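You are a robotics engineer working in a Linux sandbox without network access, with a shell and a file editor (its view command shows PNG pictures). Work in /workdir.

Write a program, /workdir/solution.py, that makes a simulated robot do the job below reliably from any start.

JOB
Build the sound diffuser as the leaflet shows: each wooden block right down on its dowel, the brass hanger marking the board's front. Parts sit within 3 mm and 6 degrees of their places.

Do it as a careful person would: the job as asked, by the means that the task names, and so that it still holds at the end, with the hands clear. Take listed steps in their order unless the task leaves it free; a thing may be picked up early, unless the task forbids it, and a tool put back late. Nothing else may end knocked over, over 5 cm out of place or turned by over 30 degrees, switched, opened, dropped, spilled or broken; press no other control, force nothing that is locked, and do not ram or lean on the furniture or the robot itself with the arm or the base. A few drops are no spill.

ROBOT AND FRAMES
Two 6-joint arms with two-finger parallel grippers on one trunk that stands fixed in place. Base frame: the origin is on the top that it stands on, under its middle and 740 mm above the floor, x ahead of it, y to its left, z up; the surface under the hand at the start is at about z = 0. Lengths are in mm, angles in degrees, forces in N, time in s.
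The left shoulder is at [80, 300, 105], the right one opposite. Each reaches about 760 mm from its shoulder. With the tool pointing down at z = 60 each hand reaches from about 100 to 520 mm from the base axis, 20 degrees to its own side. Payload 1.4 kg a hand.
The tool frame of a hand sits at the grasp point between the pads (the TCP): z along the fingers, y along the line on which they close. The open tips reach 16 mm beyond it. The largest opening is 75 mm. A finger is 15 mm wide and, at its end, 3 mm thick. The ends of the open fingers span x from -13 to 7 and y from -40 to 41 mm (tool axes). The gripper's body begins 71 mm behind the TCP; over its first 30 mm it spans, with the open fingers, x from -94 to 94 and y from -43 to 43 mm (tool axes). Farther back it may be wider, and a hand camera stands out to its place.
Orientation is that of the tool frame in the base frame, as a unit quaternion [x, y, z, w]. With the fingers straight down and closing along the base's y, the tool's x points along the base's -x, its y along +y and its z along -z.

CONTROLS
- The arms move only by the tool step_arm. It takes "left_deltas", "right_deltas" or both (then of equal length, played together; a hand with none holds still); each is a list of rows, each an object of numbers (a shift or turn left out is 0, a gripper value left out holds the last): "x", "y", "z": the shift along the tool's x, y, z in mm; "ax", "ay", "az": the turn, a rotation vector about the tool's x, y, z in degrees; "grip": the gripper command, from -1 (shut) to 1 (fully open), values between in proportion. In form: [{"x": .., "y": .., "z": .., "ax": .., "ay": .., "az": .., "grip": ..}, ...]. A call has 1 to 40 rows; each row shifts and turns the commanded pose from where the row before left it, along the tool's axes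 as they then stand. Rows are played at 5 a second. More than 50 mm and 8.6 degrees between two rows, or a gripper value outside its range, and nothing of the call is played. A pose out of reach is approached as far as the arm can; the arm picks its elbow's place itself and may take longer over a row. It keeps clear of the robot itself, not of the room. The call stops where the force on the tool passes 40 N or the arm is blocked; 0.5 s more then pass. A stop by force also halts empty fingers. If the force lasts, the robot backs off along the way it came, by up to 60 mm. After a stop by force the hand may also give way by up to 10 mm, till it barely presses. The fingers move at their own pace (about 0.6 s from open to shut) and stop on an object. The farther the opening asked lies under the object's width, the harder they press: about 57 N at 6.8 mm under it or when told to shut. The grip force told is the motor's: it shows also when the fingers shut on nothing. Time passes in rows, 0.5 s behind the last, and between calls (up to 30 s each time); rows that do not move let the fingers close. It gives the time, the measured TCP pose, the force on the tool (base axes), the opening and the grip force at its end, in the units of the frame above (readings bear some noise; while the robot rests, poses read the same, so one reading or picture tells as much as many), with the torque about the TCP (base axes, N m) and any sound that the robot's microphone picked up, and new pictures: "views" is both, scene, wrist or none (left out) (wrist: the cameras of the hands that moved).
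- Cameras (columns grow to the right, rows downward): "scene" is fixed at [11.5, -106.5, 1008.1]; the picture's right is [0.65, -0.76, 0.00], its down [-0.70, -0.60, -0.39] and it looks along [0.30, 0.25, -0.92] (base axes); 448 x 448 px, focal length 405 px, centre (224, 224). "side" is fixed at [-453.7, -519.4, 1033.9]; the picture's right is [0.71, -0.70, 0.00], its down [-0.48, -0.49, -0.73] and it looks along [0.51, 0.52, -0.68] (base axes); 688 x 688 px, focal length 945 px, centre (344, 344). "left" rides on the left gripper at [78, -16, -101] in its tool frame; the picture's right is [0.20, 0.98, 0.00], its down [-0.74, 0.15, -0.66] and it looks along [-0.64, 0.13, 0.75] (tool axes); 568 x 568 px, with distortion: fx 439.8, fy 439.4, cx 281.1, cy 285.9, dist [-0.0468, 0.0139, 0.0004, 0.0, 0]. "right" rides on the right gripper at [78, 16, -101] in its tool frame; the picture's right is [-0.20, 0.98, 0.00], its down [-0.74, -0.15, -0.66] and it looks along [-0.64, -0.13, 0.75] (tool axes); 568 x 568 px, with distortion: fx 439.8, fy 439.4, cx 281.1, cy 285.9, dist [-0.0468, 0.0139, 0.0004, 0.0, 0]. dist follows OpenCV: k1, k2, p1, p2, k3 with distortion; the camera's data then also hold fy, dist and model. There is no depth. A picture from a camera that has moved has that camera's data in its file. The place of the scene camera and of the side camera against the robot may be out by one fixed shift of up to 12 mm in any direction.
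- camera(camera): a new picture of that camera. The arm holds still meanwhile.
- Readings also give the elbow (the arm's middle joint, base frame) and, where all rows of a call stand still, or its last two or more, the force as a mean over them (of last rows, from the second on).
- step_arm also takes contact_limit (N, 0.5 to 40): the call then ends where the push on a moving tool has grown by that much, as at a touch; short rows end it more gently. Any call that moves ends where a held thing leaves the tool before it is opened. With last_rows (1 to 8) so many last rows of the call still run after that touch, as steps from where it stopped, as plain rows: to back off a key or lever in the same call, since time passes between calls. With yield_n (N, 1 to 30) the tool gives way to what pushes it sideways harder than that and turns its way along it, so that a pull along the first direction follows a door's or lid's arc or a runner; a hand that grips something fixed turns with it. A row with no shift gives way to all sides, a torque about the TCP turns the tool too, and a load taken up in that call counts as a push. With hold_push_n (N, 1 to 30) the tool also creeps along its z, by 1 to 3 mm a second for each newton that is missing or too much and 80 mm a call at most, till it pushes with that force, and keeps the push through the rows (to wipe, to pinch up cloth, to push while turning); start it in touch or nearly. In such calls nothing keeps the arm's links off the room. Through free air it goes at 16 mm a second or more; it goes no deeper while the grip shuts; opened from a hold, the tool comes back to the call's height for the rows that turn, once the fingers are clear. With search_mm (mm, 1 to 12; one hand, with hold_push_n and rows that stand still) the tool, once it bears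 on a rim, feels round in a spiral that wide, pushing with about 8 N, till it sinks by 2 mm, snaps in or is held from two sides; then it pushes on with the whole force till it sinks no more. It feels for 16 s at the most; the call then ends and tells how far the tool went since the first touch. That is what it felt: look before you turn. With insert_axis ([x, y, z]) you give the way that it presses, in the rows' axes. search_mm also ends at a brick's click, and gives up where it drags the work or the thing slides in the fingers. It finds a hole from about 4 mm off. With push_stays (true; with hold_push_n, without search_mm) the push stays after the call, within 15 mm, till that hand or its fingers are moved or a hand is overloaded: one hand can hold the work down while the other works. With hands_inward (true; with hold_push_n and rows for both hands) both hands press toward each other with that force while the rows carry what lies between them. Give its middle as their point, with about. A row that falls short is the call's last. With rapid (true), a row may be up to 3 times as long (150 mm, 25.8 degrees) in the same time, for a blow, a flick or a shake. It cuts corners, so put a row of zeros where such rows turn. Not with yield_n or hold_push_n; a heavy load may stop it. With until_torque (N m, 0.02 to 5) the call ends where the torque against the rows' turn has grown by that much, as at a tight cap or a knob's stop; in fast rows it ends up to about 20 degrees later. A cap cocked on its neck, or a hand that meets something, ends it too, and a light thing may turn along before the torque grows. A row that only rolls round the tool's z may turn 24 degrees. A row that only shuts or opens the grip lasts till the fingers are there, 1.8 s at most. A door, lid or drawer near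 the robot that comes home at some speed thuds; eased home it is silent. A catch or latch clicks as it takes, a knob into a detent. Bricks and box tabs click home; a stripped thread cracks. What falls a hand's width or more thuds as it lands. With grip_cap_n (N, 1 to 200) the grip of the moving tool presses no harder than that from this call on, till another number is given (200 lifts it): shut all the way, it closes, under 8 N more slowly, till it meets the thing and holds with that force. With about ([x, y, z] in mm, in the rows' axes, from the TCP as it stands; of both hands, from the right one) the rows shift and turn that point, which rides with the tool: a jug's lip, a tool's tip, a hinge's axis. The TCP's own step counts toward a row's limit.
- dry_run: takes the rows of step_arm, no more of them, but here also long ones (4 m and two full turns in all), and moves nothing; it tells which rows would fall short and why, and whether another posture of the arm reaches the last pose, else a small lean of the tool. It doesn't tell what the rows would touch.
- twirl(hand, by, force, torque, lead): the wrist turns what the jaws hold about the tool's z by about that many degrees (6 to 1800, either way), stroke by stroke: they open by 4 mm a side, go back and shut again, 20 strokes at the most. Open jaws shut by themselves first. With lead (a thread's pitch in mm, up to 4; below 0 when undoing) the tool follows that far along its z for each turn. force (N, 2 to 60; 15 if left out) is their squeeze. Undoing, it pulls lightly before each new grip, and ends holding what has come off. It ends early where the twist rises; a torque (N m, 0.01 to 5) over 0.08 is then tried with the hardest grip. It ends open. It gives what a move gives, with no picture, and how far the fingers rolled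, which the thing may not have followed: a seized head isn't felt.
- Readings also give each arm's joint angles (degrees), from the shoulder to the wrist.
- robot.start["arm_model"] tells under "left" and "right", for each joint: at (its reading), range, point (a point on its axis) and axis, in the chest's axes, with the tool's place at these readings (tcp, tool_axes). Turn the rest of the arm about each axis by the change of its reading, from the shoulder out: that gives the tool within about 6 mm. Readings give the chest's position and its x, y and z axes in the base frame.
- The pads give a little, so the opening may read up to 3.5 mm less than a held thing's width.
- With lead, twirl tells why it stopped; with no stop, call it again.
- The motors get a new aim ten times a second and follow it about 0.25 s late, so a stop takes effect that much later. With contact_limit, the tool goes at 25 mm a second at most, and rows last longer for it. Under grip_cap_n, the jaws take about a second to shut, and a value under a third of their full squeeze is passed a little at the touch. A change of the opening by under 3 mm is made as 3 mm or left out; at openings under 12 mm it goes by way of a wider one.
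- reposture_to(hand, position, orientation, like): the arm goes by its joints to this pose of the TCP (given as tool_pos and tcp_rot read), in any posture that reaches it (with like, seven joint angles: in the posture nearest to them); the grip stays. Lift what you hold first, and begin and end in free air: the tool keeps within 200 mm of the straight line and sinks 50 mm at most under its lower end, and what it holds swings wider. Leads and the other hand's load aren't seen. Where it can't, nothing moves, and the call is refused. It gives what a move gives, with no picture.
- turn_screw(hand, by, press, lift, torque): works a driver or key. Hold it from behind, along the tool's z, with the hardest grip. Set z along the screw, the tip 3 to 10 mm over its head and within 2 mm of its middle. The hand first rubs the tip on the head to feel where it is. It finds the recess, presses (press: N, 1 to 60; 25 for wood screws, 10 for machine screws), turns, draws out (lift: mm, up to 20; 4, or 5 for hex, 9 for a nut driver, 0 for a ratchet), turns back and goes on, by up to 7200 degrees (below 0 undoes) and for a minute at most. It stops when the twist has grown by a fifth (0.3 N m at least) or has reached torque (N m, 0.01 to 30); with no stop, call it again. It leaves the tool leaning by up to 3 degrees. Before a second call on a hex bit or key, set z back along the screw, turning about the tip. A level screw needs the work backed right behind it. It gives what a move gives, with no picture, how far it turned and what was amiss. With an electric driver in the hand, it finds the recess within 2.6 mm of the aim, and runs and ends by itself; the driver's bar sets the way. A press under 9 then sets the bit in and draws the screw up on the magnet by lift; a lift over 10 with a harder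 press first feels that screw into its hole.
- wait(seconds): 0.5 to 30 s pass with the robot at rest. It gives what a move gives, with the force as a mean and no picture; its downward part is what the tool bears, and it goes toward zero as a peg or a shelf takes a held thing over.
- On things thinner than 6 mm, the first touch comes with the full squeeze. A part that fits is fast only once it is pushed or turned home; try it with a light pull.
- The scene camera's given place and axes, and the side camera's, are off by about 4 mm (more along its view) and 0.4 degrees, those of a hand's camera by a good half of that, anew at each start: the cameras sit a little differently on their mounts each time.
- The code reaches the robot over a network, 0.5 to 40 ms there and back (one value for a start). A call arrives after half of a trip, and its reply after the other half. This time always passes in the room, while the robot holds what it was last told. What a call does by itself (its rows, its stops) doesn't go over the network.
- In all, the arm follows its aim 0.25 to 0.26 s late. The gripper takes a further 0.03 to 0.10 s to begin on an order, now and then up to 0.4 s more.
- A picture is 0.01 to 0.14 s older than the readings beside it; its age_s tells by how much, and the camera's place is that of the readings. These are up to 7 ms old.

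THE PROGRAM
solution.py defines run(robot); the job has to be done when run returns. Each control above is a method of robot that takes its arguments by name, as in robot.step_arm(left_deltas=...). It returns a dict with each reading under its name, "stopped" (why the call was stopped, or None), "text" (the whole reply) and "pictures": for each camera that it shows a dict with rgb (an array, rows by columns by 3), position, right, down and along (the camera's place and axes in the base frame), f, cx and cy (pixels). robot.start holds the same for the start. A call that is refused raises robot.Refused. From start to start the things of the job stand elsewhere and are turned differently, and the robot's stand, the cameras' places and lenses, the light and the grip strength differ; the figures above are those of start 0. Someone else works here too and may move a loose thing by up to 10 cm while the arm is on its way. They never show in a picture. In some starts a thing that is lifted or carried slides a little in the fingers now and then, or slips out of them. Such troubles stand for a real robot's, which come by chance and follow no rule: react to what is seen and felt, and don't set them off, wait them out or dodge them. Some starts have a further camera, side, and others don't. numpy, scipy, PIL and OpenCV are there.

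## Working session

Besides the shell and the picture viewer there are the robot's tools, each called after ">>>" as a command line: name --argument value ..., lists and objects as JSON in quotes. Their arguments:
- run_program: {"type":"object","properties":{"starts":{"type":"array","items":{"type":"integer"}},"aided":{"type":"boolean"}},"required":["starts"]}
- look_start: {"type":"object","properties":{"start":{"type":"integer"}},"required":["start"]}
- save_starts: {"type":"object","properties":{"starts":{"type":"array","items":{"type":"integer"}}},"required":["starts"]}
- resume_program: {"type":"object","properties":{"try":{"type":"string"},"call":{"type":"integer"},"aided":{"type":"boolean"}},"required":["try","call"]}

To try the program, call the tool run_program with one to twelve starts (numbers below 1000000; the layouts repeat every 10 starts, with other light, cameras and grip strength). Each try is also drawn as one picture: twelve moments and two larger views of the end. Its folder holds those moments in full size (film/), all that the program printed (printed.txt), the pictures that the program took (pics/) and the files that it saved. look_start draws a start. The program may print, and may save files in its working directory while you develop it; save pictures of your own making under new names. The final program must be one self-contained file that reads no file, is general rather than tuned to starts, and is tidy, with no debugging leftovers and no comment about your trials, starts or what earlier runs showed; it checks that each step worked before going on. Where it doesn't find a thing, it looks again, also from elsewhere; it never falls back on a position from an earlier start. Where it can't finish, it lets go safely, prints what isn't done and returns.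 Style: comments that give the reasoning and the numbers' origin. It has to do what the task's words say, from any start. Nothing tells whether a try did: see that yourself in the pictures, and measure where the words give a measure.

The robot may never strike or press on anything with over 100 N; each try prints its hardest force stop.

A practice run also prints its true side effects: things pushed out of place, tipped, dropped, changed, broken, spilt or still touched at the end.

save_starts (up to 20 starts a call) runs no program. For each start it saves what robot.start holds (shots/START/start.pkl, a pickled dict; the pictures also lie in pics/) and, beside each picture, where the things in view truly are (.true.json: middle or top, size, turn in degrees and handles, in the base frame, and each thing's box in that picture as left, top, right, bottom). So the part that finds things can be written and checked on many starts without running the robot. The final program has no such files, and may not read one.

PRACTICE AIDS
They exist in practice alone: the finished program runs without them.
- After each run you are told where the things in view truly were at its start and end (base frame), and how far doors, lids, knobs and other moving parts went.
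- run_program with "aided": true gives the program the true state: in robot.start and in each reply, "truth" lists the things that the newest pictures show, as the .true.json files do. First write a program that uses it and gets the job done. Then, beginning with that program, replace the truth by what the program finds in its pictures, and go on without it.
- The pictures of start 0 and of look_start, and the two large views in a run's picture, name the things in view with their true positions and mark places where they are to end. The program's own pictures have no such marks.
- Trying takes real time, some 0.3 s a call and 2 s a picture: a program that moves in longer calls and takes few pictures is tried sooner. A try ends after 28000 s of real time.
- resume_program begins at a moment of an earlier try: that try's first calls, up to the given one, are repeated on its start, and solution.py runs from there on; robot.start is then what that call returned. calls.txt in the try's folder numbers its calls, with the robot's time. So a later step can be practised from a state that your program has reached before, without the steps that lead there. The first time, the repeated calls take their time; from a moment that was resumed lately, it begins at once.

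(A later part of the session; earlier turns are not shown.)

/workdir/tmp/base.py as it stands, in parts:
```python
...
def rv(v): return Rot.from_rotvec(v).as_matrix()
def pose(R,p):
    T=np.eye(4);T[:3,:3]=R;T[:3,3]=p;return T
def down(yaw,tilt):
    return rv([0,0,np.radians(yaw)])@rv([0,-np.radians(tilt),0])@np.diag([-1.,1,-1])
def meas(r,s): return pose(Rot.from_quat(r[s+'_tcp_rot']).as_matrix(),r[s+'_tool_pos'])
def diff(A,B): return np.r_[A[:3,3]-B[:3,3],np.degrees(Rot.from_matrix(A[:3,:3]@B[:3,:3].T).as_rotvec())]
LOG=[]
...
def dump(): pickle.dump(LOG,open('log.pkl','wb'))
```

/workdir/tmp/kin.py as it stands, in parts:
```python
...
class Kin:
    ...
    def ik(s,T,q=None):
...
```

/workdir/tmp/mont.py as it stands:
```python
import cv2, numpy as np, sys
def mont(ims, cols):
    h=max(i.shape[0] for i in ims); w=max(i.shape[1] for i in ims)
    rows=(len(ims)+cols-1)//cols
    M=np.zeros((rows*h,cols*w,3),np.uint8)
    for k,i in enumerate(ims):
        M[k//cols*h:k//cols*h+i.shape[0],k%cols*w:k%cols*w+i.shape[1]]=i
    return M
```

View /workdir/tmp/a.png

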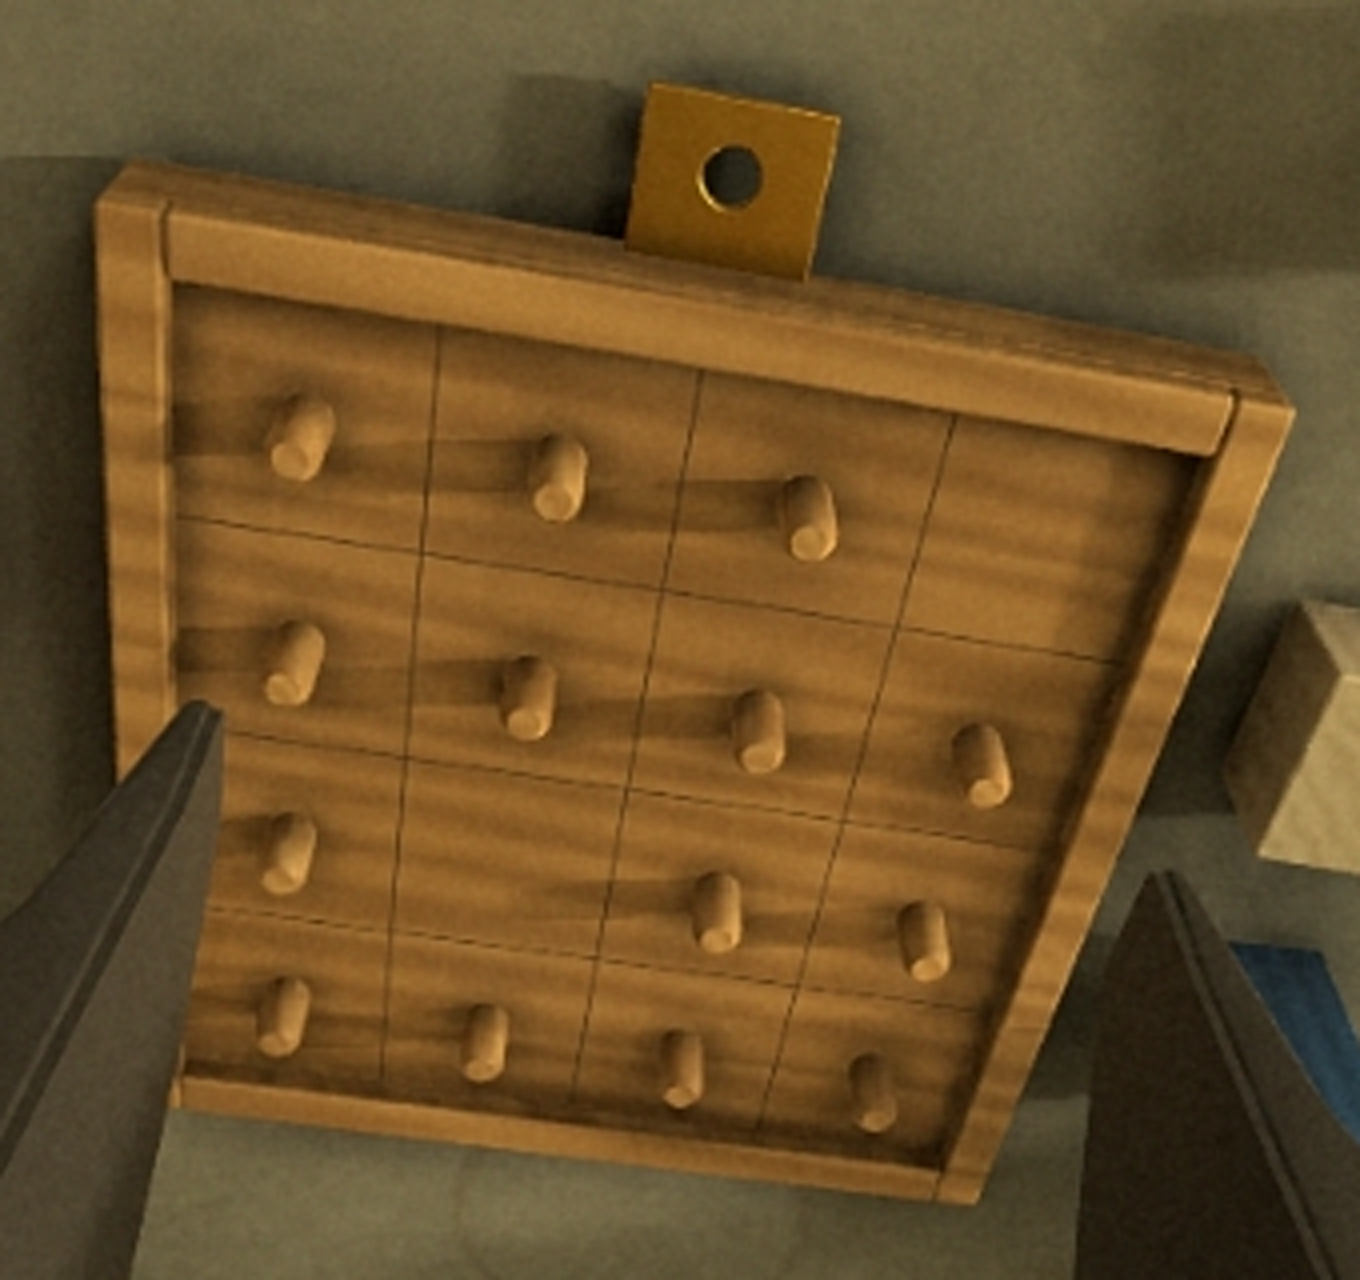

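```bash
cd /workdir; cat > tmp/fit0.py <<'E'
import sys; sys.path.insert(0,'tmp')
from base import *
import cv2
from scipy.optimize import least_squares
L=pickle.load(open('runs/002_start0/log.pkl','rb'))
P=[r['pictures']['left'] for r in L if r['pictures'] and 'left' in r['pictures']][3]
def model(g):
    p,zf,zr,i,zd,w,zh=g
    X=[(-p,-p,zf),(-p,0,zf),(-p,p,zf),(0,-p,zf),(0,0,zf),(0,p,zf),(p,-p,zf),(p,0,zf),(p,p,zf),
    (-82,-82,zr),(-82,82,zr),(82,82,zr),(-i,-i,zr),(-i,i,zr),(i,i,zr),(-82,-82,0),(-82,82,0),
    (-1.5*p,-1.5*p,zd),(-1.5*p,-.5*p,zd),(-1.5*p,.5*p,zd),(-.5*p,1.5*p,zd),(1.5*p,-1.5*p,zd),(1.5*p,1.5*p,zd),(.5*p,.5*p,zd),(-104,-w,zh),(-104,w,zh)]
    return np.array(X)
U=np.array([(423,553),(663,590),(896,628),(407,759),(627,789),(843,820),(393,932),(596,958),(798,985),(96,201),(1296,408),(978,1204),(171,279),(1213,458),(940,1170),(130,160),(1258,357),(291,461),(555,501),(812,541),(989,791),(277,1043),(875,1120),(718,939),(652,83),(840,117)],float)
U=(U+.5)/4-.5+[110,30]
Km=np.array([[P['f'],0,P['cx']],[0,P['fy'],P['cy']],[0,0,1]])
Rc=np.array([P['right'],P['down'],P['along']]);B=pose(rv([0,0,np.radians(-2)]),[338,101.6,0])
C=np.linalg.inv(pose(Rc.T,P['position']))@B
x0=np.r_[Rot.from_matrix(C[:3,:3]).as_rotvec(),C[:3,3],36,12,24,73,32,13,10]
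def f(x): return (cv2.projectPoints(model(x[6:]),x[:3],x[3:6],Km,P['dist'])[0][:,0]-U).ravel()
r=least_squares(f,x0);np.set_printoptions(precision=2)
print(r.x[6:],r.fun.std())
Ct=B@np.linalg.inv(pose(rv(r.x[:3]),r.x[3:6]))
print(diff(Ct,pose(Rc.T,P['position'])))
E
python3 tmp/fit0.py
```

```text
[36.36 14.18 19.37 72.99 27.8  12.76  3.31] 0.3498696785023555
[-3.6   2.45 -3.17  0.72 -0.62 -3.69]
```

```bash
cd /workdir; python3 - <<'E'
import pickle
L=pickle.load(open('runs/002_start0/log.pkl','rb'))
for r in L[:18]:
    print(r['time'],r['left_tool_pos'],[t['centre'] for t in r['truth'] if 'red' in t['name']][1])
E
cat > tmp/base2.py <<'E'
import sys; sys.path.insert(0,'/workdir/tmp')
from base import *
from kin import Kin
class Arm2:
    def __init__(s,robot,side):
        s.robot=robot;s.side=side;s.r=robot.start;s.k=Kin(robot.start,side)
    @property
    def T(s): return meas(s.r,s.side)
    def ok(s,T):
        for a in np.linspace(0.1,1,10):
            A=s.T;w=Rot.from_matrix(A[:3,:3].T@T[:3,:3]).as_rotvec()
            P=pose(A[:3,:3]@rv(w*a),A[:3,3]+(T[:3,3]-A[:3,3])*a+[0,0,14])
            q,e=s.k.ik(P)
            if e>0.2 or (q-s.k.lim[:,0]).min()<0.04 or (s.k.lim[:,1]-q).min()<0.04: return False
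        return True
    def rows(s,T,speed=30,rs=6,grip=None):
        A=s.T
        w=Rot.from_matrix(A[:3,:3].T@T[:3,:3]).as_rotvec();d=T[:3,3]-A[:3,3]
        n=int(max(1,np.ceil(np.linalg.norm(d)/speed),np.ceil(np.degrees(np.linalg.norm(w))/rs)))
        rows=[]
        for i in range(n):
            t=(A[:3,:3]@rv(w*i/n)).T@d/n;a=np.degrees(w/n)
            rows.append(dict(zip(['x','y','z','ax','ay','az'],map(float,[*t,*a]))))
            if grip is not None: rows[-1]['grip']=grip
        return rows
    def go(s,T,speed=30,rs=6,grip=None,still=0,**kw):
        rows=s.rows(T,speed,rs,grip)+[{'x':0.}]*still
        s.r=r=s.robot.step_arm(**{s.side+'_deltas':rows},**kw)
        print(s.side,'t',r['time'],'aim',T[:3,3],'err',diff(meas(r,s.side),T),'F',r[s.side+'_contact_force'],'w',r[s.side+'_gripper_width'],r['stopped'],[k for k in r if 'reach' in k])
        LOG.append(dict(r,cmd=T.copy(),side=s.side))
        return r
E
cat > solution.py <<'E'
import sys; sys.path.insert(0,'/workdir/tmp')
from base2 import *
def run(robot):
    LOG.append(dict(robot.start))
    b=robot.start['truth'][0]
    c=np.array(b['centre'])+[11,0,-16]
    L=Arm2(robot,'left');R=Arm2(robot,'right')
    rng=np.random.default_rng(0)
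    PL=pose(down(25,0),[280,400,155]);PR=pose(down(-25,0),[280,-400,155])
    L.go(pose(down(0,0),[360,300,150]));L.go(PL);R.go(pose(down(0,0),[360,-300,150]));R.go(PR)
    LOG.append(dict(robot.camera(camera='scene')))
    for A,P,sg in ((L,PL,-1),(R,PR,1)):
        A.go(pose(down(0,0),[280,-sg*100,150]))
        n=0
        for k in range(3000):
            yaw=sg*rng.uniform(-30,100);tilt=rng.uniform(-5,25);z=rng.uniform(125,170)
            Rr=down(yaw,tilt)@rv([np.radians(rng.uniform(-8,8)),0,0])
            cam=Rr@[78,0,-101];al=Rr@[-.5,0,.87]
            p=c+np.r_[rng.uniform(-50,50,2),20]
            p=p-al*(z+cam[2]-20)/-al[2]-cam
            T=pose(Rr,p)
            if p[0]>400 or p[0]<150 or not A.ok(T): continue
            A.go(T,views='wrist',still=1);n+=1
            if n==22:break
        A.go(pose(down(0,0),[280,-sg*100,150]));A.go(P)
    L.go(pose(down(0,0),[300,100,140]))
    R.go(pose(down(0,0),[280,-250,150]))
    T=pose(down(90,40),[300,-110,190]);print(R.ok(T))
    R.go(T,views='wrist')
    for yaw in (-45,-90):
        L.go(pose(down(yaw,0),[300,100,140]));LOG.append(dict(robot.camera(camera='right')))
    L.go(L.T,grip=0,still=3);LOG.append(dict(robot.camera(camera='right')))
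    dump()
E
```

```text
0.0 [397.5, 296.5, 112.8] [312.0, -30.0, 24.0]
1.0 [382.2, 295.9, 157.7] [312.0, -30.0, 24.0]
3.3 [320.4, 101.3, 162.2] [312.0, -30.0, 24.0]
4.7 [259.0, 101.7, 161.7] [312.0, -30.0, 24.0]
6.2 [279.7, 102.9, 121.0] [312.0, -30.0, 24.0]
7.8 [310.1, 103.1, 99.3] [312.0, -30.0, 24.0]
9.7 [309.9, 103.1, 100.1] [312.0, -30.0, 24.0]
11.6 [310.3, 133.0, 99.3] [312.0, -30.0, 24.0]
13.6 [341.1, 160.7, 108.7] [312.0, -30.0, 24.0]
17.5 [310.2, 103.5, 68.3] [312.0, -30.0, 24.0]
18.8 [339.1, 101.1, 58.2] [312.0, -30.0, 24.0]
20.2 [323.4, 102.6, 127.5] [312.0, -30.0, 24.0]
21.7 [242.8, 102.1, 153.6] [312.0, -30.0, 24.0]
23.4 [255.9, 3.4, 107.4] [252.0, -44.0, 24.0]
25.8 [258.0, 202.8, 106.4] [252.0, -44.0, 24.0]
27.3 [257.5, 203.0, 106.2] [252.0, -44.0, 24.0]
28.8 [258.0, 202.9, 106.1] [252.0, -44.0, 24.0]
30.4 [257.8, 203.0, 106.0] [252.0, -44.0, 24.0]
```

>>> run_program --starts '[8]' --aided true

```text
start 8: the program ran to its end; ended at 139 s after 64 calls; force stops 0; side effects: none; picture: runs/003_start8/film.png
truly, at the start (base frame, mm): diffuser board middle [296.0, 41.0, 16.0], turned -86.0 degrees; white diffuser block middle [200.0, 180.0, 13.0], turned -103.0 degrees; white diffuser block middle [249.0, -120.0, 13.0], turned -81.0 degrees; white diffuser block middle [265.0, 188.0, 13.0], turned -80.0 degrees; red diffuser block middle [126.0, -76.0, 24.0], turned -113.0 degrees; white diffuser block middle [371.0, 176.0, 13.0], turned 109.0 degrees; red diffuser block middle [319.0, -105.0, 24.0], turned -20.0 degrees; blue diffuser block middle [323.0, 236.0, 34.0], turned -104.0 degrees; red diffuser block middle [367.0, -184.0, 24.0], turned -58.0 degrees; blue diffuser block middle [464.0, 97.0, 34.0], turned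 -95.0 degrees; black diffuser block middle [389.0, -105.0, 45.0], turned -106.0 degrees; blue diffuser block middle [414.0, 247.0, 34.0], turned -97.0 degrees; black diffuser block middle [449.0, -163.0, 45.0], turned -115.0 degrees; blue diffuser block middle [438.0, 171.0, 34.0], turned 111.0 degrees; black diffuser block middle [488.0, -37.0, 45.0], turned -108.0 degrees; orange knob middle [415.0, 360.0, 9.0], turned -180.0 degrees
truly, at the end (base frame, mm): diffuser board middle [296.0, 41.0, 16.0], turned -86.0 degrees; white diffuser block middle [200.0, 180.0, 13.0], turned -103.0 degrees; white diffuser block middle [249.0, -120.0, 13.0], turned -81.0 degrees; white diffuser block middle [265.0, 188.0, 13.0], turned -80.0 degrees; red diffuser block middle [126.0, -76.0, 24.0], turned -113.0 degrees; white diffuser block middle [371.0, 176.0, 13.0], turned 109.0 degrees; red diffuser block middle [319.0, -105.0, 24.0], turned -20.0 degrees; blue diffuser block middle [323.0, 236.0, 34.0], turned -104.0 degrees; red diffuser block middle [367.0, -184.0, 24.0], turned -58.0 degrees; blue diffuser block middle [464.0, 97.0, 34.0], turned -95.0 degrees; black diffuser block middle [389.0, -105.0, 45.0], turned -106.0 degrees; blue diffuser block middle [414.0, 247.0, 34.0], turned -97.0 degrees; black diffuser block middle [449.0, -163.0, 45.0], turned -115.0 degrees; blue diffuser block middle [438.0, 171.0, 34.0], turned 111.0 degrees; black diffuser block middle [488.0, -37.0, 45.0], turned -108.0 degrees; white piano key middle [307.0, 321.0, 8.0], turned -91.0 degrees

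right t 88.7 aim [227.9 -46.2 149.4] err [ 1.5  1.   0.   0.4 -0.4 -0.1] F [-1.0, -0.3, -0.9] w 75.1 None []
right t 91.3 aim [289.2  -6.6 131.3] err [ 1.2 -3.1  2.  -0.2 -0.3 -0.6] F [0.1, -0.3, 0.9] w 75.1 None []
right t 92.9 aim [269.6 -22.2 169.1] err [-1.4  0.7 -2.4  0.3  0.2  0.3] F [-2.5, -5.4, -3.2] w 75.1 None []
right t 94.1 aim [275.5 -27.1 163.9] err [ 1.3  1.8  0.9 -0.2 -0.6  0. ] F [0.4, 0.4, -0.2] w 75.1 None []
right t 95.4 aim [302.4  -0.1 126.8] err [-0.8 -1.3  1.4 -0.3  0.   0.5] F [-0.6, -0.9, -0.4] w 75.1 None []
right t 98.0 aim [164.6 -69.3 169.9] err [-1.4  1.2 -1.7  0.1  0.5 -0.3] F [2.0, -0.1, -1.4] w 75.1 None []
right t 100.0 aim [312.7 -62.  151.5] err [ 1.2  0.4 -0.4 -0.  -0.3 -0.2] F [-1.9, -0.8, -1.2] w 75.1 None []
right t 103.4 aim [215.   10.9 150.4] err [-0.8 -1.8  0.2  0.4  0.1  0.2] F [-0.5, -0.9, -0.3] w 75.1 None []
right t 106.6 aim [260.1 -23.  132.9] err [ 0.3  1.3  0.9 -0.5 -0.2 -0. ] F [-1.4, -0.8, -0.4] w 75.1 None []
right t 108.0 aim [232.6 -12.4 135. ] err [ 1.4 -1.9 -1.5 -0.4  0.4 -0.5] F [-1.0, -1.4, -0.2] w 75.1 None []
right t 109.2 aim [250.4 -54.3 152.5] err [ 2.1  4.1  0.7  0.4 -0.2  0.4] F [-2.9, -1.0, -0.9] w 75.1 None []
right t 111.6 aim [157.8 -22.6 166.6] err [-3.4 -0.6  1.2  0.2  0.2  0.1] F [0.6, -0.2, -0.2] w 75.1 None []
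right t 114.4 aim [252.7 -99.4 146.4] err [ 0.5 -1.3 -0.7 -0.1 -0.4 -0.2] F [0.2, -1.3, -1.2] w 75.1 None []
right t 116.6 aim [309.2 -37.6 126.8] err [-0.6  0.4  0.5  0.5  0.2  0.5] F [1.0, 0.8, -0.7] w 75.1 None []
right t 119.0 aim [322.  -56.8 142.6] err [-0.   0.9 -1.1 -0.8  0.1 -0.5] F [5.2, 4.1, 3.7] w 75.1 None []
right t 122.4 aim [ 280. -100.  150.] err [ 0.6 -0.1  0.6  0.5 -0.1  0.5] F [-0.2, -0.3, -0.5] w 75.1 None []
right t 124.9 aim [ 280. -400.  155.] err [-2.6 -2.4 -2.  -0.3  0.1 -0.7] F [-1.9, 1.1, -1.2] w 75.1 None []
left t 127.6 aim [300. 100. 140.] err [-1.   1.2  2.3 -0.3  0.  -0.1] F [-4.4, 5.2, -4.1] w 75.1 None []
right t 129.4 aim [ 280. -250.  150.] err [ 0.6 -0.7  3.2  0.2 -0.1  0.2] F [-1.0, -0.8, -0.3] w 75.1 None []
True
right t 133.3 aim [ 300. -110.  190.] err [-1.2  0.3 -0.8 -0.2 -0.1 -0.6] F [-1.5, -2.4, -2.3] w 75.1 None []
left t 135.5 aim [300. 100. 140.] err [-0.5 -1.6 -0.8  0.1  0.1  0.6] F [-4.9, 4.2, -3.9] w 75.1 None []
left t 137.7 aim [300. 100. 140.] err [ 1.4  0.8 -1.1  0.3  0.2 -0.1] F [3.0, -3.1, 2.2] w 75.1 None []
left t 139.2 aim [301.4 100.8 138.9] err [ 0.2  0.2 -0.1 -0.2  0.2 -0.2] F [-0.3, -0.2, -0.3] w 38.0 None []
```

```bash
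cd /workdir; python3 - <<'E'
import sys; sys.path.insert(0,'tmp')
from mont import *
import pickle
L=pickle.load(open('runs/003_start8/log.pkl','rb'))
ims=[r['pictures']['right']['rgb'][::-1,::-1,::-1] for r in L if r['pictures'] and 'right' in r['pictures']]
sc=[r['pictures']['scene']['rgb'][...,::-1] for r in L if r['pictures'] and 'scene' in r['pictures']]
g=lambda a:(255*(a/255.)**0.7).astype(np.uint8)
cv2.imwrite('tmp/a.png',mont([g(i) for i in ims[-4:]]+[sc[1],ims[3]],3))
E
```

```text
(no output)
```

View /workdir/tmp/a.png

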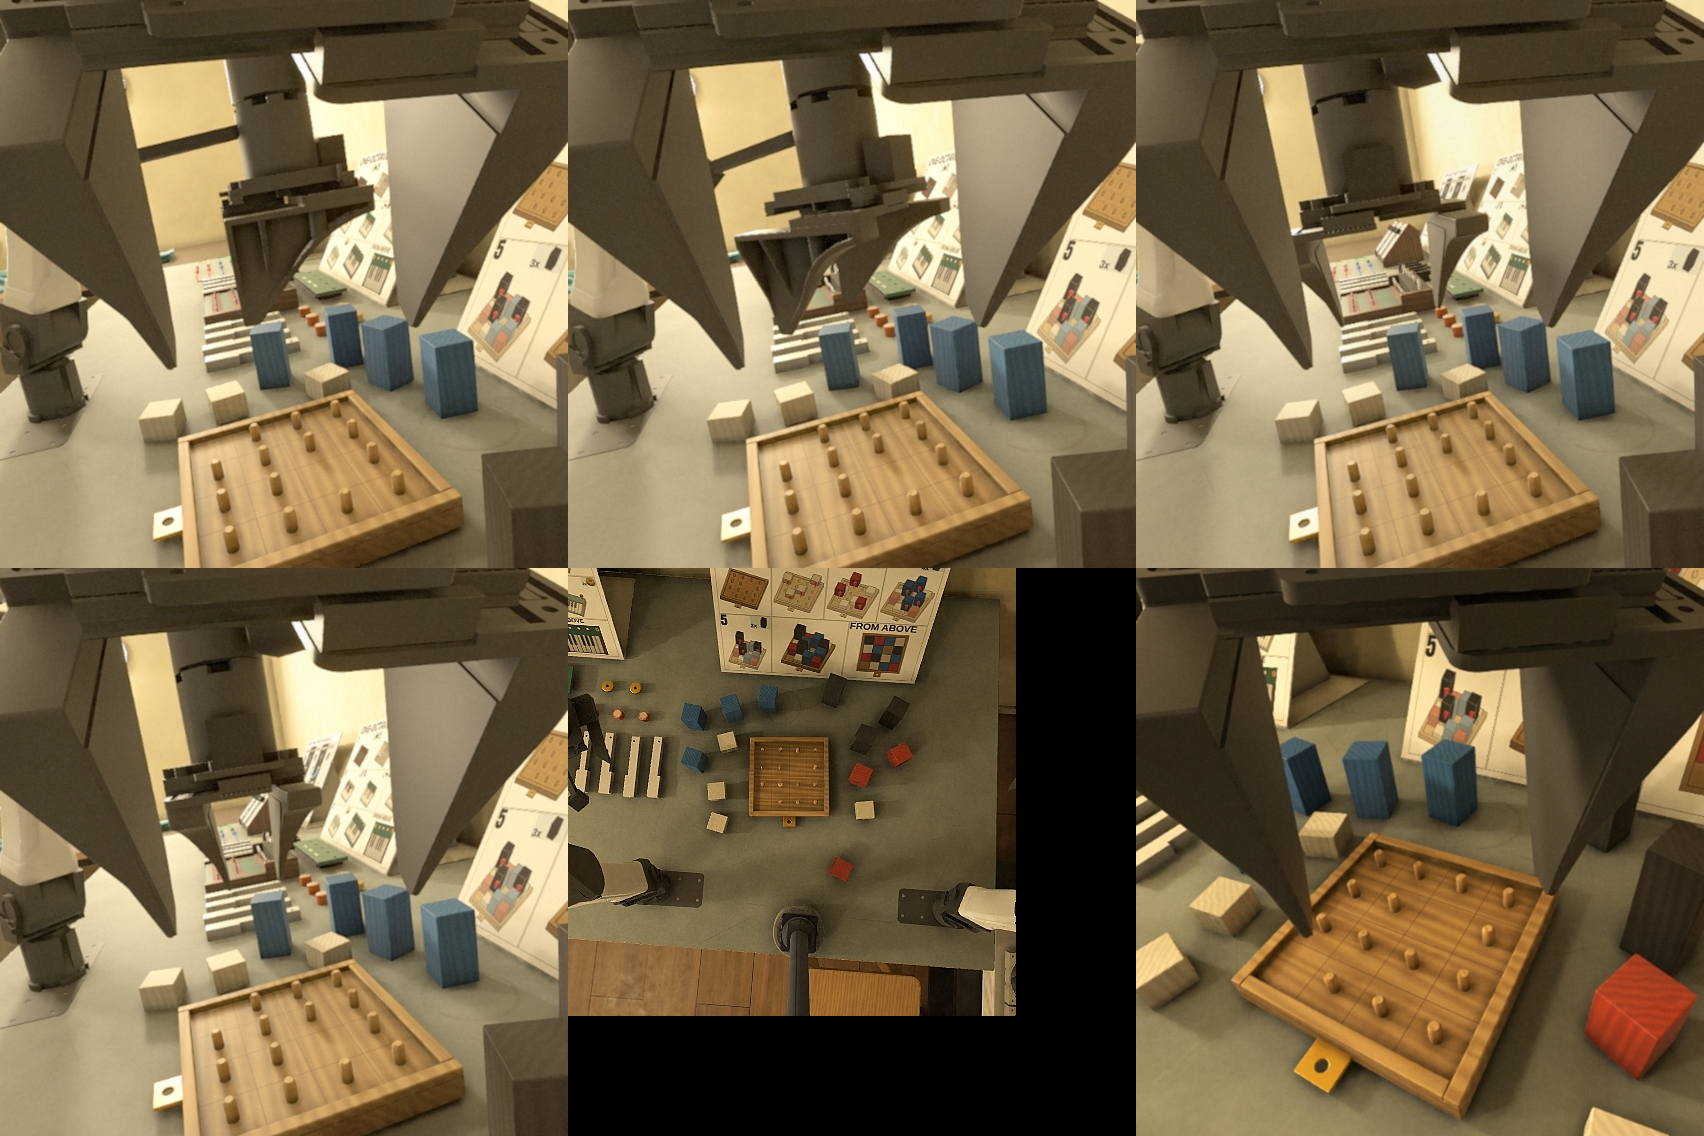

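```bash
cd /workdir; cat > tmp/gr.py <<'E'
import sys; sys.path.insert(0,'tmp')
from mont import *
from base import *
L=pickle.load(open('runs/003_start8/log.pkl','rb'))
rs=[r for r in L if r['pictures'] and 'right' in r['pictures']][-4:]
def proj(P,X):
    Km=np.array([[P['f'],0,P['cx']],[0,P['fy'],P['cy']],[0,0,1]])
    Rc=np.array([P['right'],P['down'],P['along']])
    return cv2.projectPoints((X-P['position'])@Rc.T,np.zeros(3),np.zeros(3),Km,P['dist'])[0][:,0]
out=[]
for r,ax,off in ((rs[0],0,-38),(rs[2],1,0),(rs[3],1,0)):
    P=r['pictures']['right'];T=meas(r,'left')
    a=np.arange(-110,110,.33);z=np.arange(-130,40,.33)
    A,Z=np.meshgrid(a,z);X=np.zeros(A.shape+(3,));X[...,ax]=A;X[...,2]=Z;X[...,1-ax]=off
    U=proj(P,X.reshape(-1,3)@T[:3,:3].T+T[:3,3]).reshape(*A.shape,2).astype(np.float32)
    im=cv2.remap(P['rgb'][...,::-1],U[...,0],U[...,1],cv2.INTER_CUBIC)
    im=(255*(im/255.)**0.6).astype(np.uint8)
    for v in range(-100,101,20):
        k=int((v+110)/.33);cv2.line(im,(k,0),(k,600),(255,0,0),1);cv2.putText(im,str(v),(k,12),0,.4,(0,0,255))
    for v in range(-120,41,20):
        k=int((v+130)/.33);cv2.line(im,(0,k),(700,k),(255,0,0),1);cv2.putText(im,str(v),(0,k),0,.4,(0,0,255))
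    out.append(im)
cv2.imwrite('tmp/a.png',mont(out,3))
E
python3 tmp/gr.py
```

```text
Traceback (most recent call last):
  File "/workdir/tmp/gr.py", line 12, in <module>
    P=r['pictures']['right'];T=meas(r,'left')
                               ~~~~^^^^^^^^^^
  File "/workdir/tmp/base.py", line 9, in meas
    def meas(r,s): return pose(Rot.from_quat(r[s+'_tcp_rot']).as_matrix(),r[s+'_tool_pos'])
                                             ~^^^^^^^^^^^^^^
KeyError: 'left_tcp_rot'
```

View /workdir/tmp/a.png

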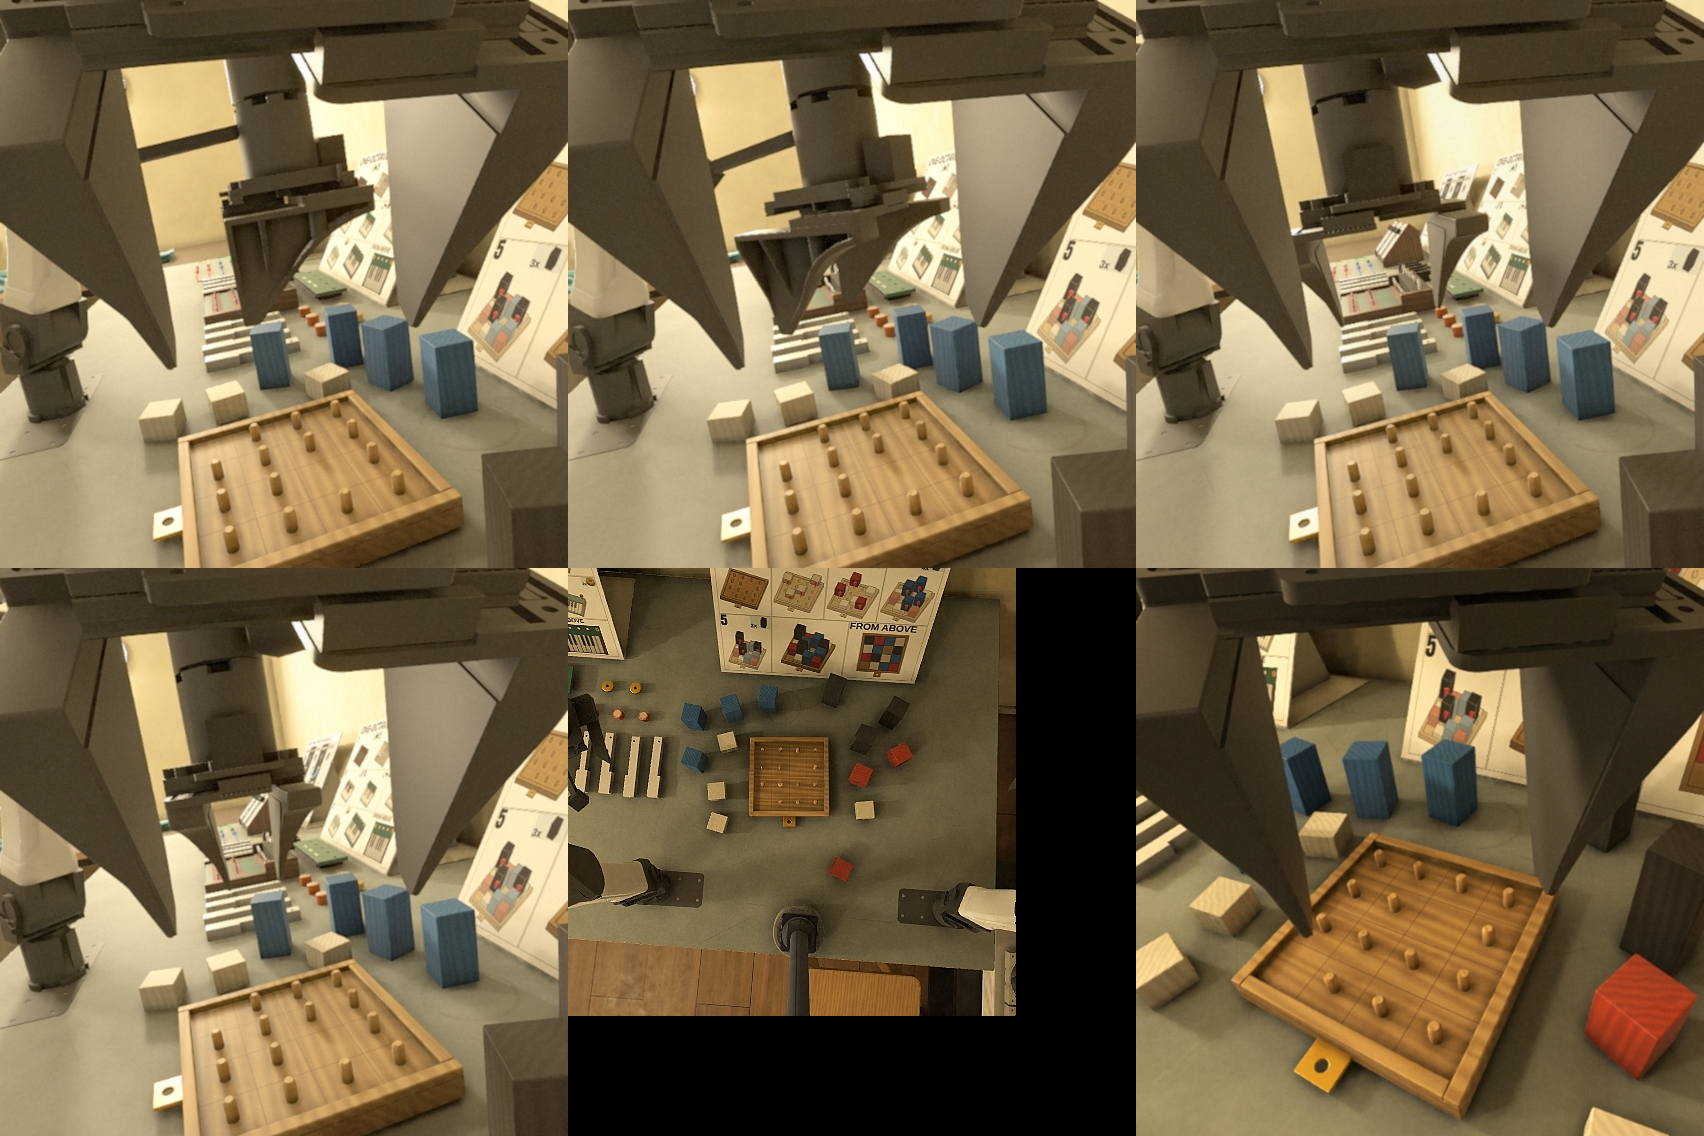

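```bash
cd /workdir; rm tmp/a.png; sed -i "s/^rs=.*/for i in range(1,len(L)): L[i]={**L[i-1],**L[i]}\nrs=[r for r in L if r['pictures'] and 'right' in r['pictures']][-4:]/" tmp/gr.py; python3 tmp/gr.py
```

```text
(no output)
```

View /workdir/tmp/a.png

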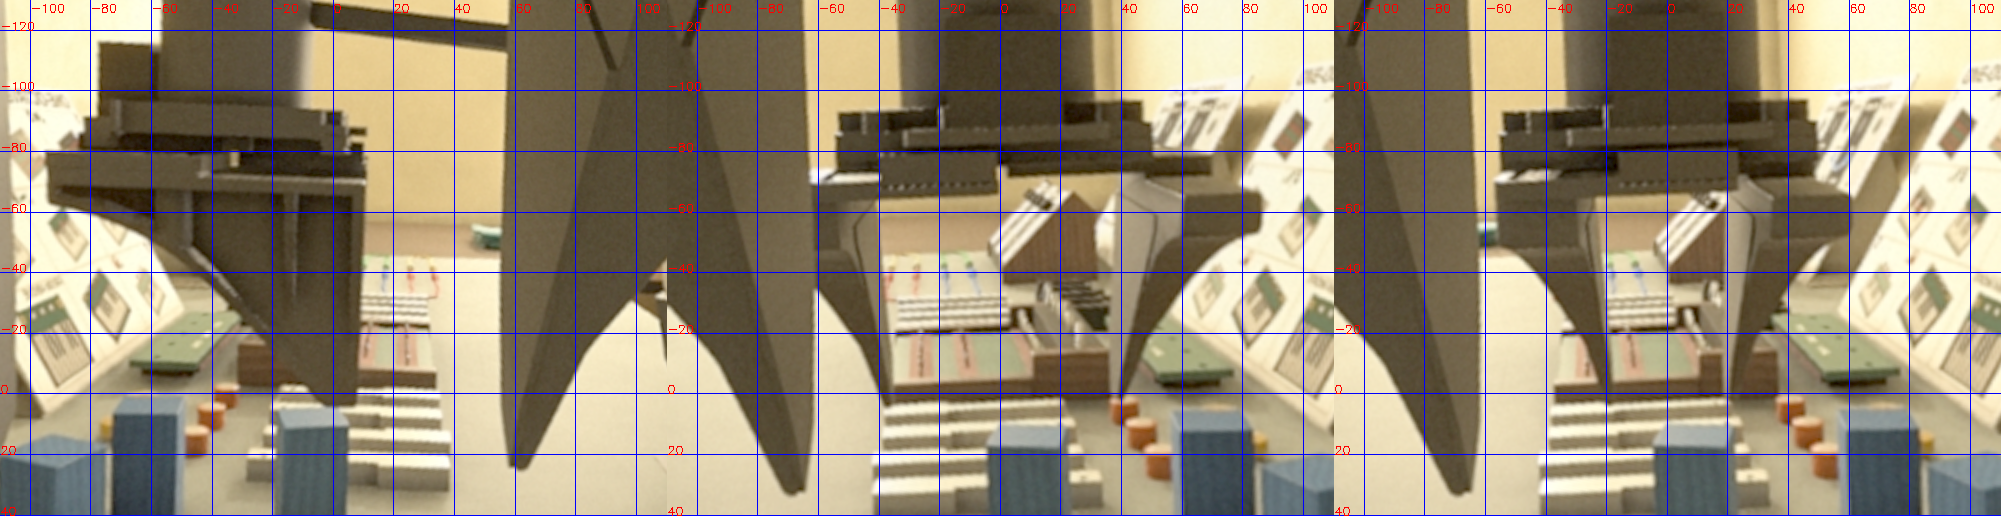

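```bash
cd /workdir; python3 - <<'E'
import sys; sys.path.insert(0,'tmp')
from base import *
import cv2
np.set_printoptions(precision=3)
L=pickle.load(open('runs/002_start0/log.pkl','rb'))
for r in L[:3]+[pickle.load(open(f'shots/{i}/start.pkl','rb')) for i in (1,2,13)]:
  for s in ('left','right'):
    if s not in r['pictures']: continue
    P=r['pictures'][s];T=meas(r,s)
    C=np.linalg.inv(T)@pose(np.array([P['right'],P['down'],P['along']]).T,P['position'])
    print(s,C[:3,3],C[:3,2],C[:3,0],P['f'],P['cx'],P['cy'],P['dist'],P['rgb'].shape)
r=L[3];P=r['pictures']['left'];T=meas(r,'left')
C=np.linalg.inv(T)@pose(np.array([P['right'],P['down'],P['along']]).T,P['position'])
Km=np.array([[P['f'],0,P['cx']],[0,P['fy'],P['cy']],[0,0,1]])
def hit(u,ax,val):
    n=cv2.undistortPoints(np.array([[u]],float),Km,P['dist'])[0,0];d=C[:3,:3]@[*n,1]
    return C[:3,3]+d*(val-C[ax,3])/d[ax]
np.set_printoptions(precision=1)
for u in [(398,248),(388,270),(378,340),(370,475),(402,248),(480,440),(505,485)]: print('pad+',u,hit(u,1,37.5))
for u in [(165,210),(148,315),(110,490),(73,400),(93,505)]: print('pad-',u,hit(u,1,-37.5))
for u in [(405,250),(455,335),(568,465),(160,207),(95,275),(0,345)]: print('outer',u,hit(u,0,8))
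E
```

```text
left [ 79.145 -16.847 -99.738] [-0.644  0.132  0.754] [0.202 0.98  0.   ] 439.8 281.1 285.9 [-0.047  0.014  0.     0.     0.   ] (568, 568, 3)
right [  77.873   16.117 -100.786] [-0.644 -0.134  0.754] [-0.203  0.979  0.001] 439.8 281.1 285.9 [-0.047  0.014  0.     0.     0.   ] (568, 568, 3)
left [ 79.067 -16.858 -99.876] [-0.643  0.133  0.755] [ 0.202  0.979 -0.001] 439.8 281.1 285.9 [-0.047  0.014  0.     0.     0.   ] (568, 568, 3)
left [ 79.438 -16.712 -99.577] [-0.643  0.133  0.754] [ 0.203  0.979 -0.   ] 439.8 281.1 285.9 [-0.047  0.014  0.     0.     0.   ] (568, 568, 3)
left [ 77.351 -15.053 -99.536] [-0.642  0.134  0.755] [ 0.204  0.979 -0.   ] 439.8 281.1 285.9 [-0.047  0.014  0.     0.     0.   ] (568, 568, 3)
right [  78.629   16.096 -101.207] [-0.642 -0.133  0.755] [-0.202  0.979  0.001] 439.8 281.1 285.9 [-0.047  0.014  0.     0.     0.   ] (568, 568, 3)
left [ 76.704 -16.701 -99.388] [-0.642  0.133  0.755] [0.204 0.979 0.   ] 439.8 281.1 285.9 [-0.047  0.014  0.     0.     0.   ] (568, 568, 3)
right [  78.604   16.993 -101.273] [-0.644 -0.133  0.754] [-0.202  0.979 -0.   ] 439.8 281.1 285.9 [-0.047  0.014  0.     0.     0.   ] (568, 568, 3)
left [ 77.21  -16.703 -99.677] [-0.644  0.135  0.754] [ 0.204  0.979 -0.001] 439.8 281.1 285.9 [-0.047  0.014  0.     0.     0.   ] (568, 568, 3)
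right [  78.094   16.66  -101.055] [-0.644 -0.133  0.753] [-0.202  0.979  0.   ] 439.8 281.1 285.9 [-0.047  0.014  0.     0.     0.   ] (568, 568, 3)
pad+ (398, 248) [ 4.4 37.5 16.3]
pad+ (388, 270) [-4.9 37.5 16.1]
pad+ (378, 340) [-22.5  37.5  -0.1]
pad+ (370, 475) [-46.4  37.5 -35.7]
pad+ (402, 248) [ 6.4 37.5 13.6]
pad+ (480, 440) [  9.9  37.5 -55.1]
pad+ (505, 485) [ 12.2  37.5 -65.2]
pad- (165, 210) [  3.3 -37.5  16.6]
pad- (148, 315) [-20.7 -37.5  -5.3]
pad- (110, 490) [-41.5 -37.5 -49.5]
pad- (73, 400) [ 14.7 -37.5 -59.4]
pad- (93, 505) [-25.7 -37.5 -59.7]
outer (405, 250) [ 8.  37.1 10.3]
outer (455, 335) [  8.   42.8 -24.4]
outer (568, 465) [  8.   57.5 -57.6]
outer (160, 207) [  8.  -37.9  10.5]
outer (95, 275) [  8.  -46.  -22.2]
outer (0, 345) [  8.  -56.4 -45.5]
```

```bash
cd /workdir; python3 - <<'E'
import sys; sys.path.insert(0,'tmp')
from base import *
from mont import *
np.set_printoptions(precision=2)
ims=[]
for i in range(8):
    r=pickle.load(open(f'shots/{i}/start.pkl','rb'))
    s='right';P=r['pictures'][s];T=meas(r,s)
    C=np.linalg.inv(T)@pose(np.array([P['right'],P['down'],P['along']]).T,P['position'])
    Km=np.array([[P['f'],0,P['cx']],[0,P['fy'],P['cy']],[0,0,1]])
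    U=cv2.projectPoints((np.array([[4,-37.5,16],[4,37.5,16.]])-C[:3,3])@C[:3,:3],np.zeros(3),np.zeros(3),Km,P['dist'])[0][:,0]
    print(i,C[:3,3],U.ravel(),r['right_gripper_width'])
    im=P['rgb'][...,::-1]
    a=np.vstack([im[235:275,135:175],im[190:230,385:425]])
    ims.append(cv2.resize(a,None,fx=5,fy=5,interpolation=cv2.INTER_CUBIC))
cv2.imwrite('tmp/a.png',mont(ims,8))
E
```

```text
0 [  77.87   16.12 -100.79] [166.19 242.61 399.84 201.82] 75.0
1 [  78.63   16.1  -101.21] [167.07 244.74 399.39 204.37] 75.0
2 [  78.6    16.99 -101.27] [164.27 244.2  396.17 203.73] 75.0
3 [  78.59   15.56 -101.15] [169.21 242.98 402.05 203.03] 75.0
4 [  78.37   15.79 -101.43] [168.16 243.18 400.56 202.27] 75.0
5 [  78.81   16.52 -101.35] [166.57 245.24 398.32 204.82] 75.0
6 [  78.14   16.71 -100.91] [164.99 244.54 397.92 203.92] 75.1
7 [  77.81   15.76 -101.2 ] [167.13 242.83 400.35 201.73] 75.0
```

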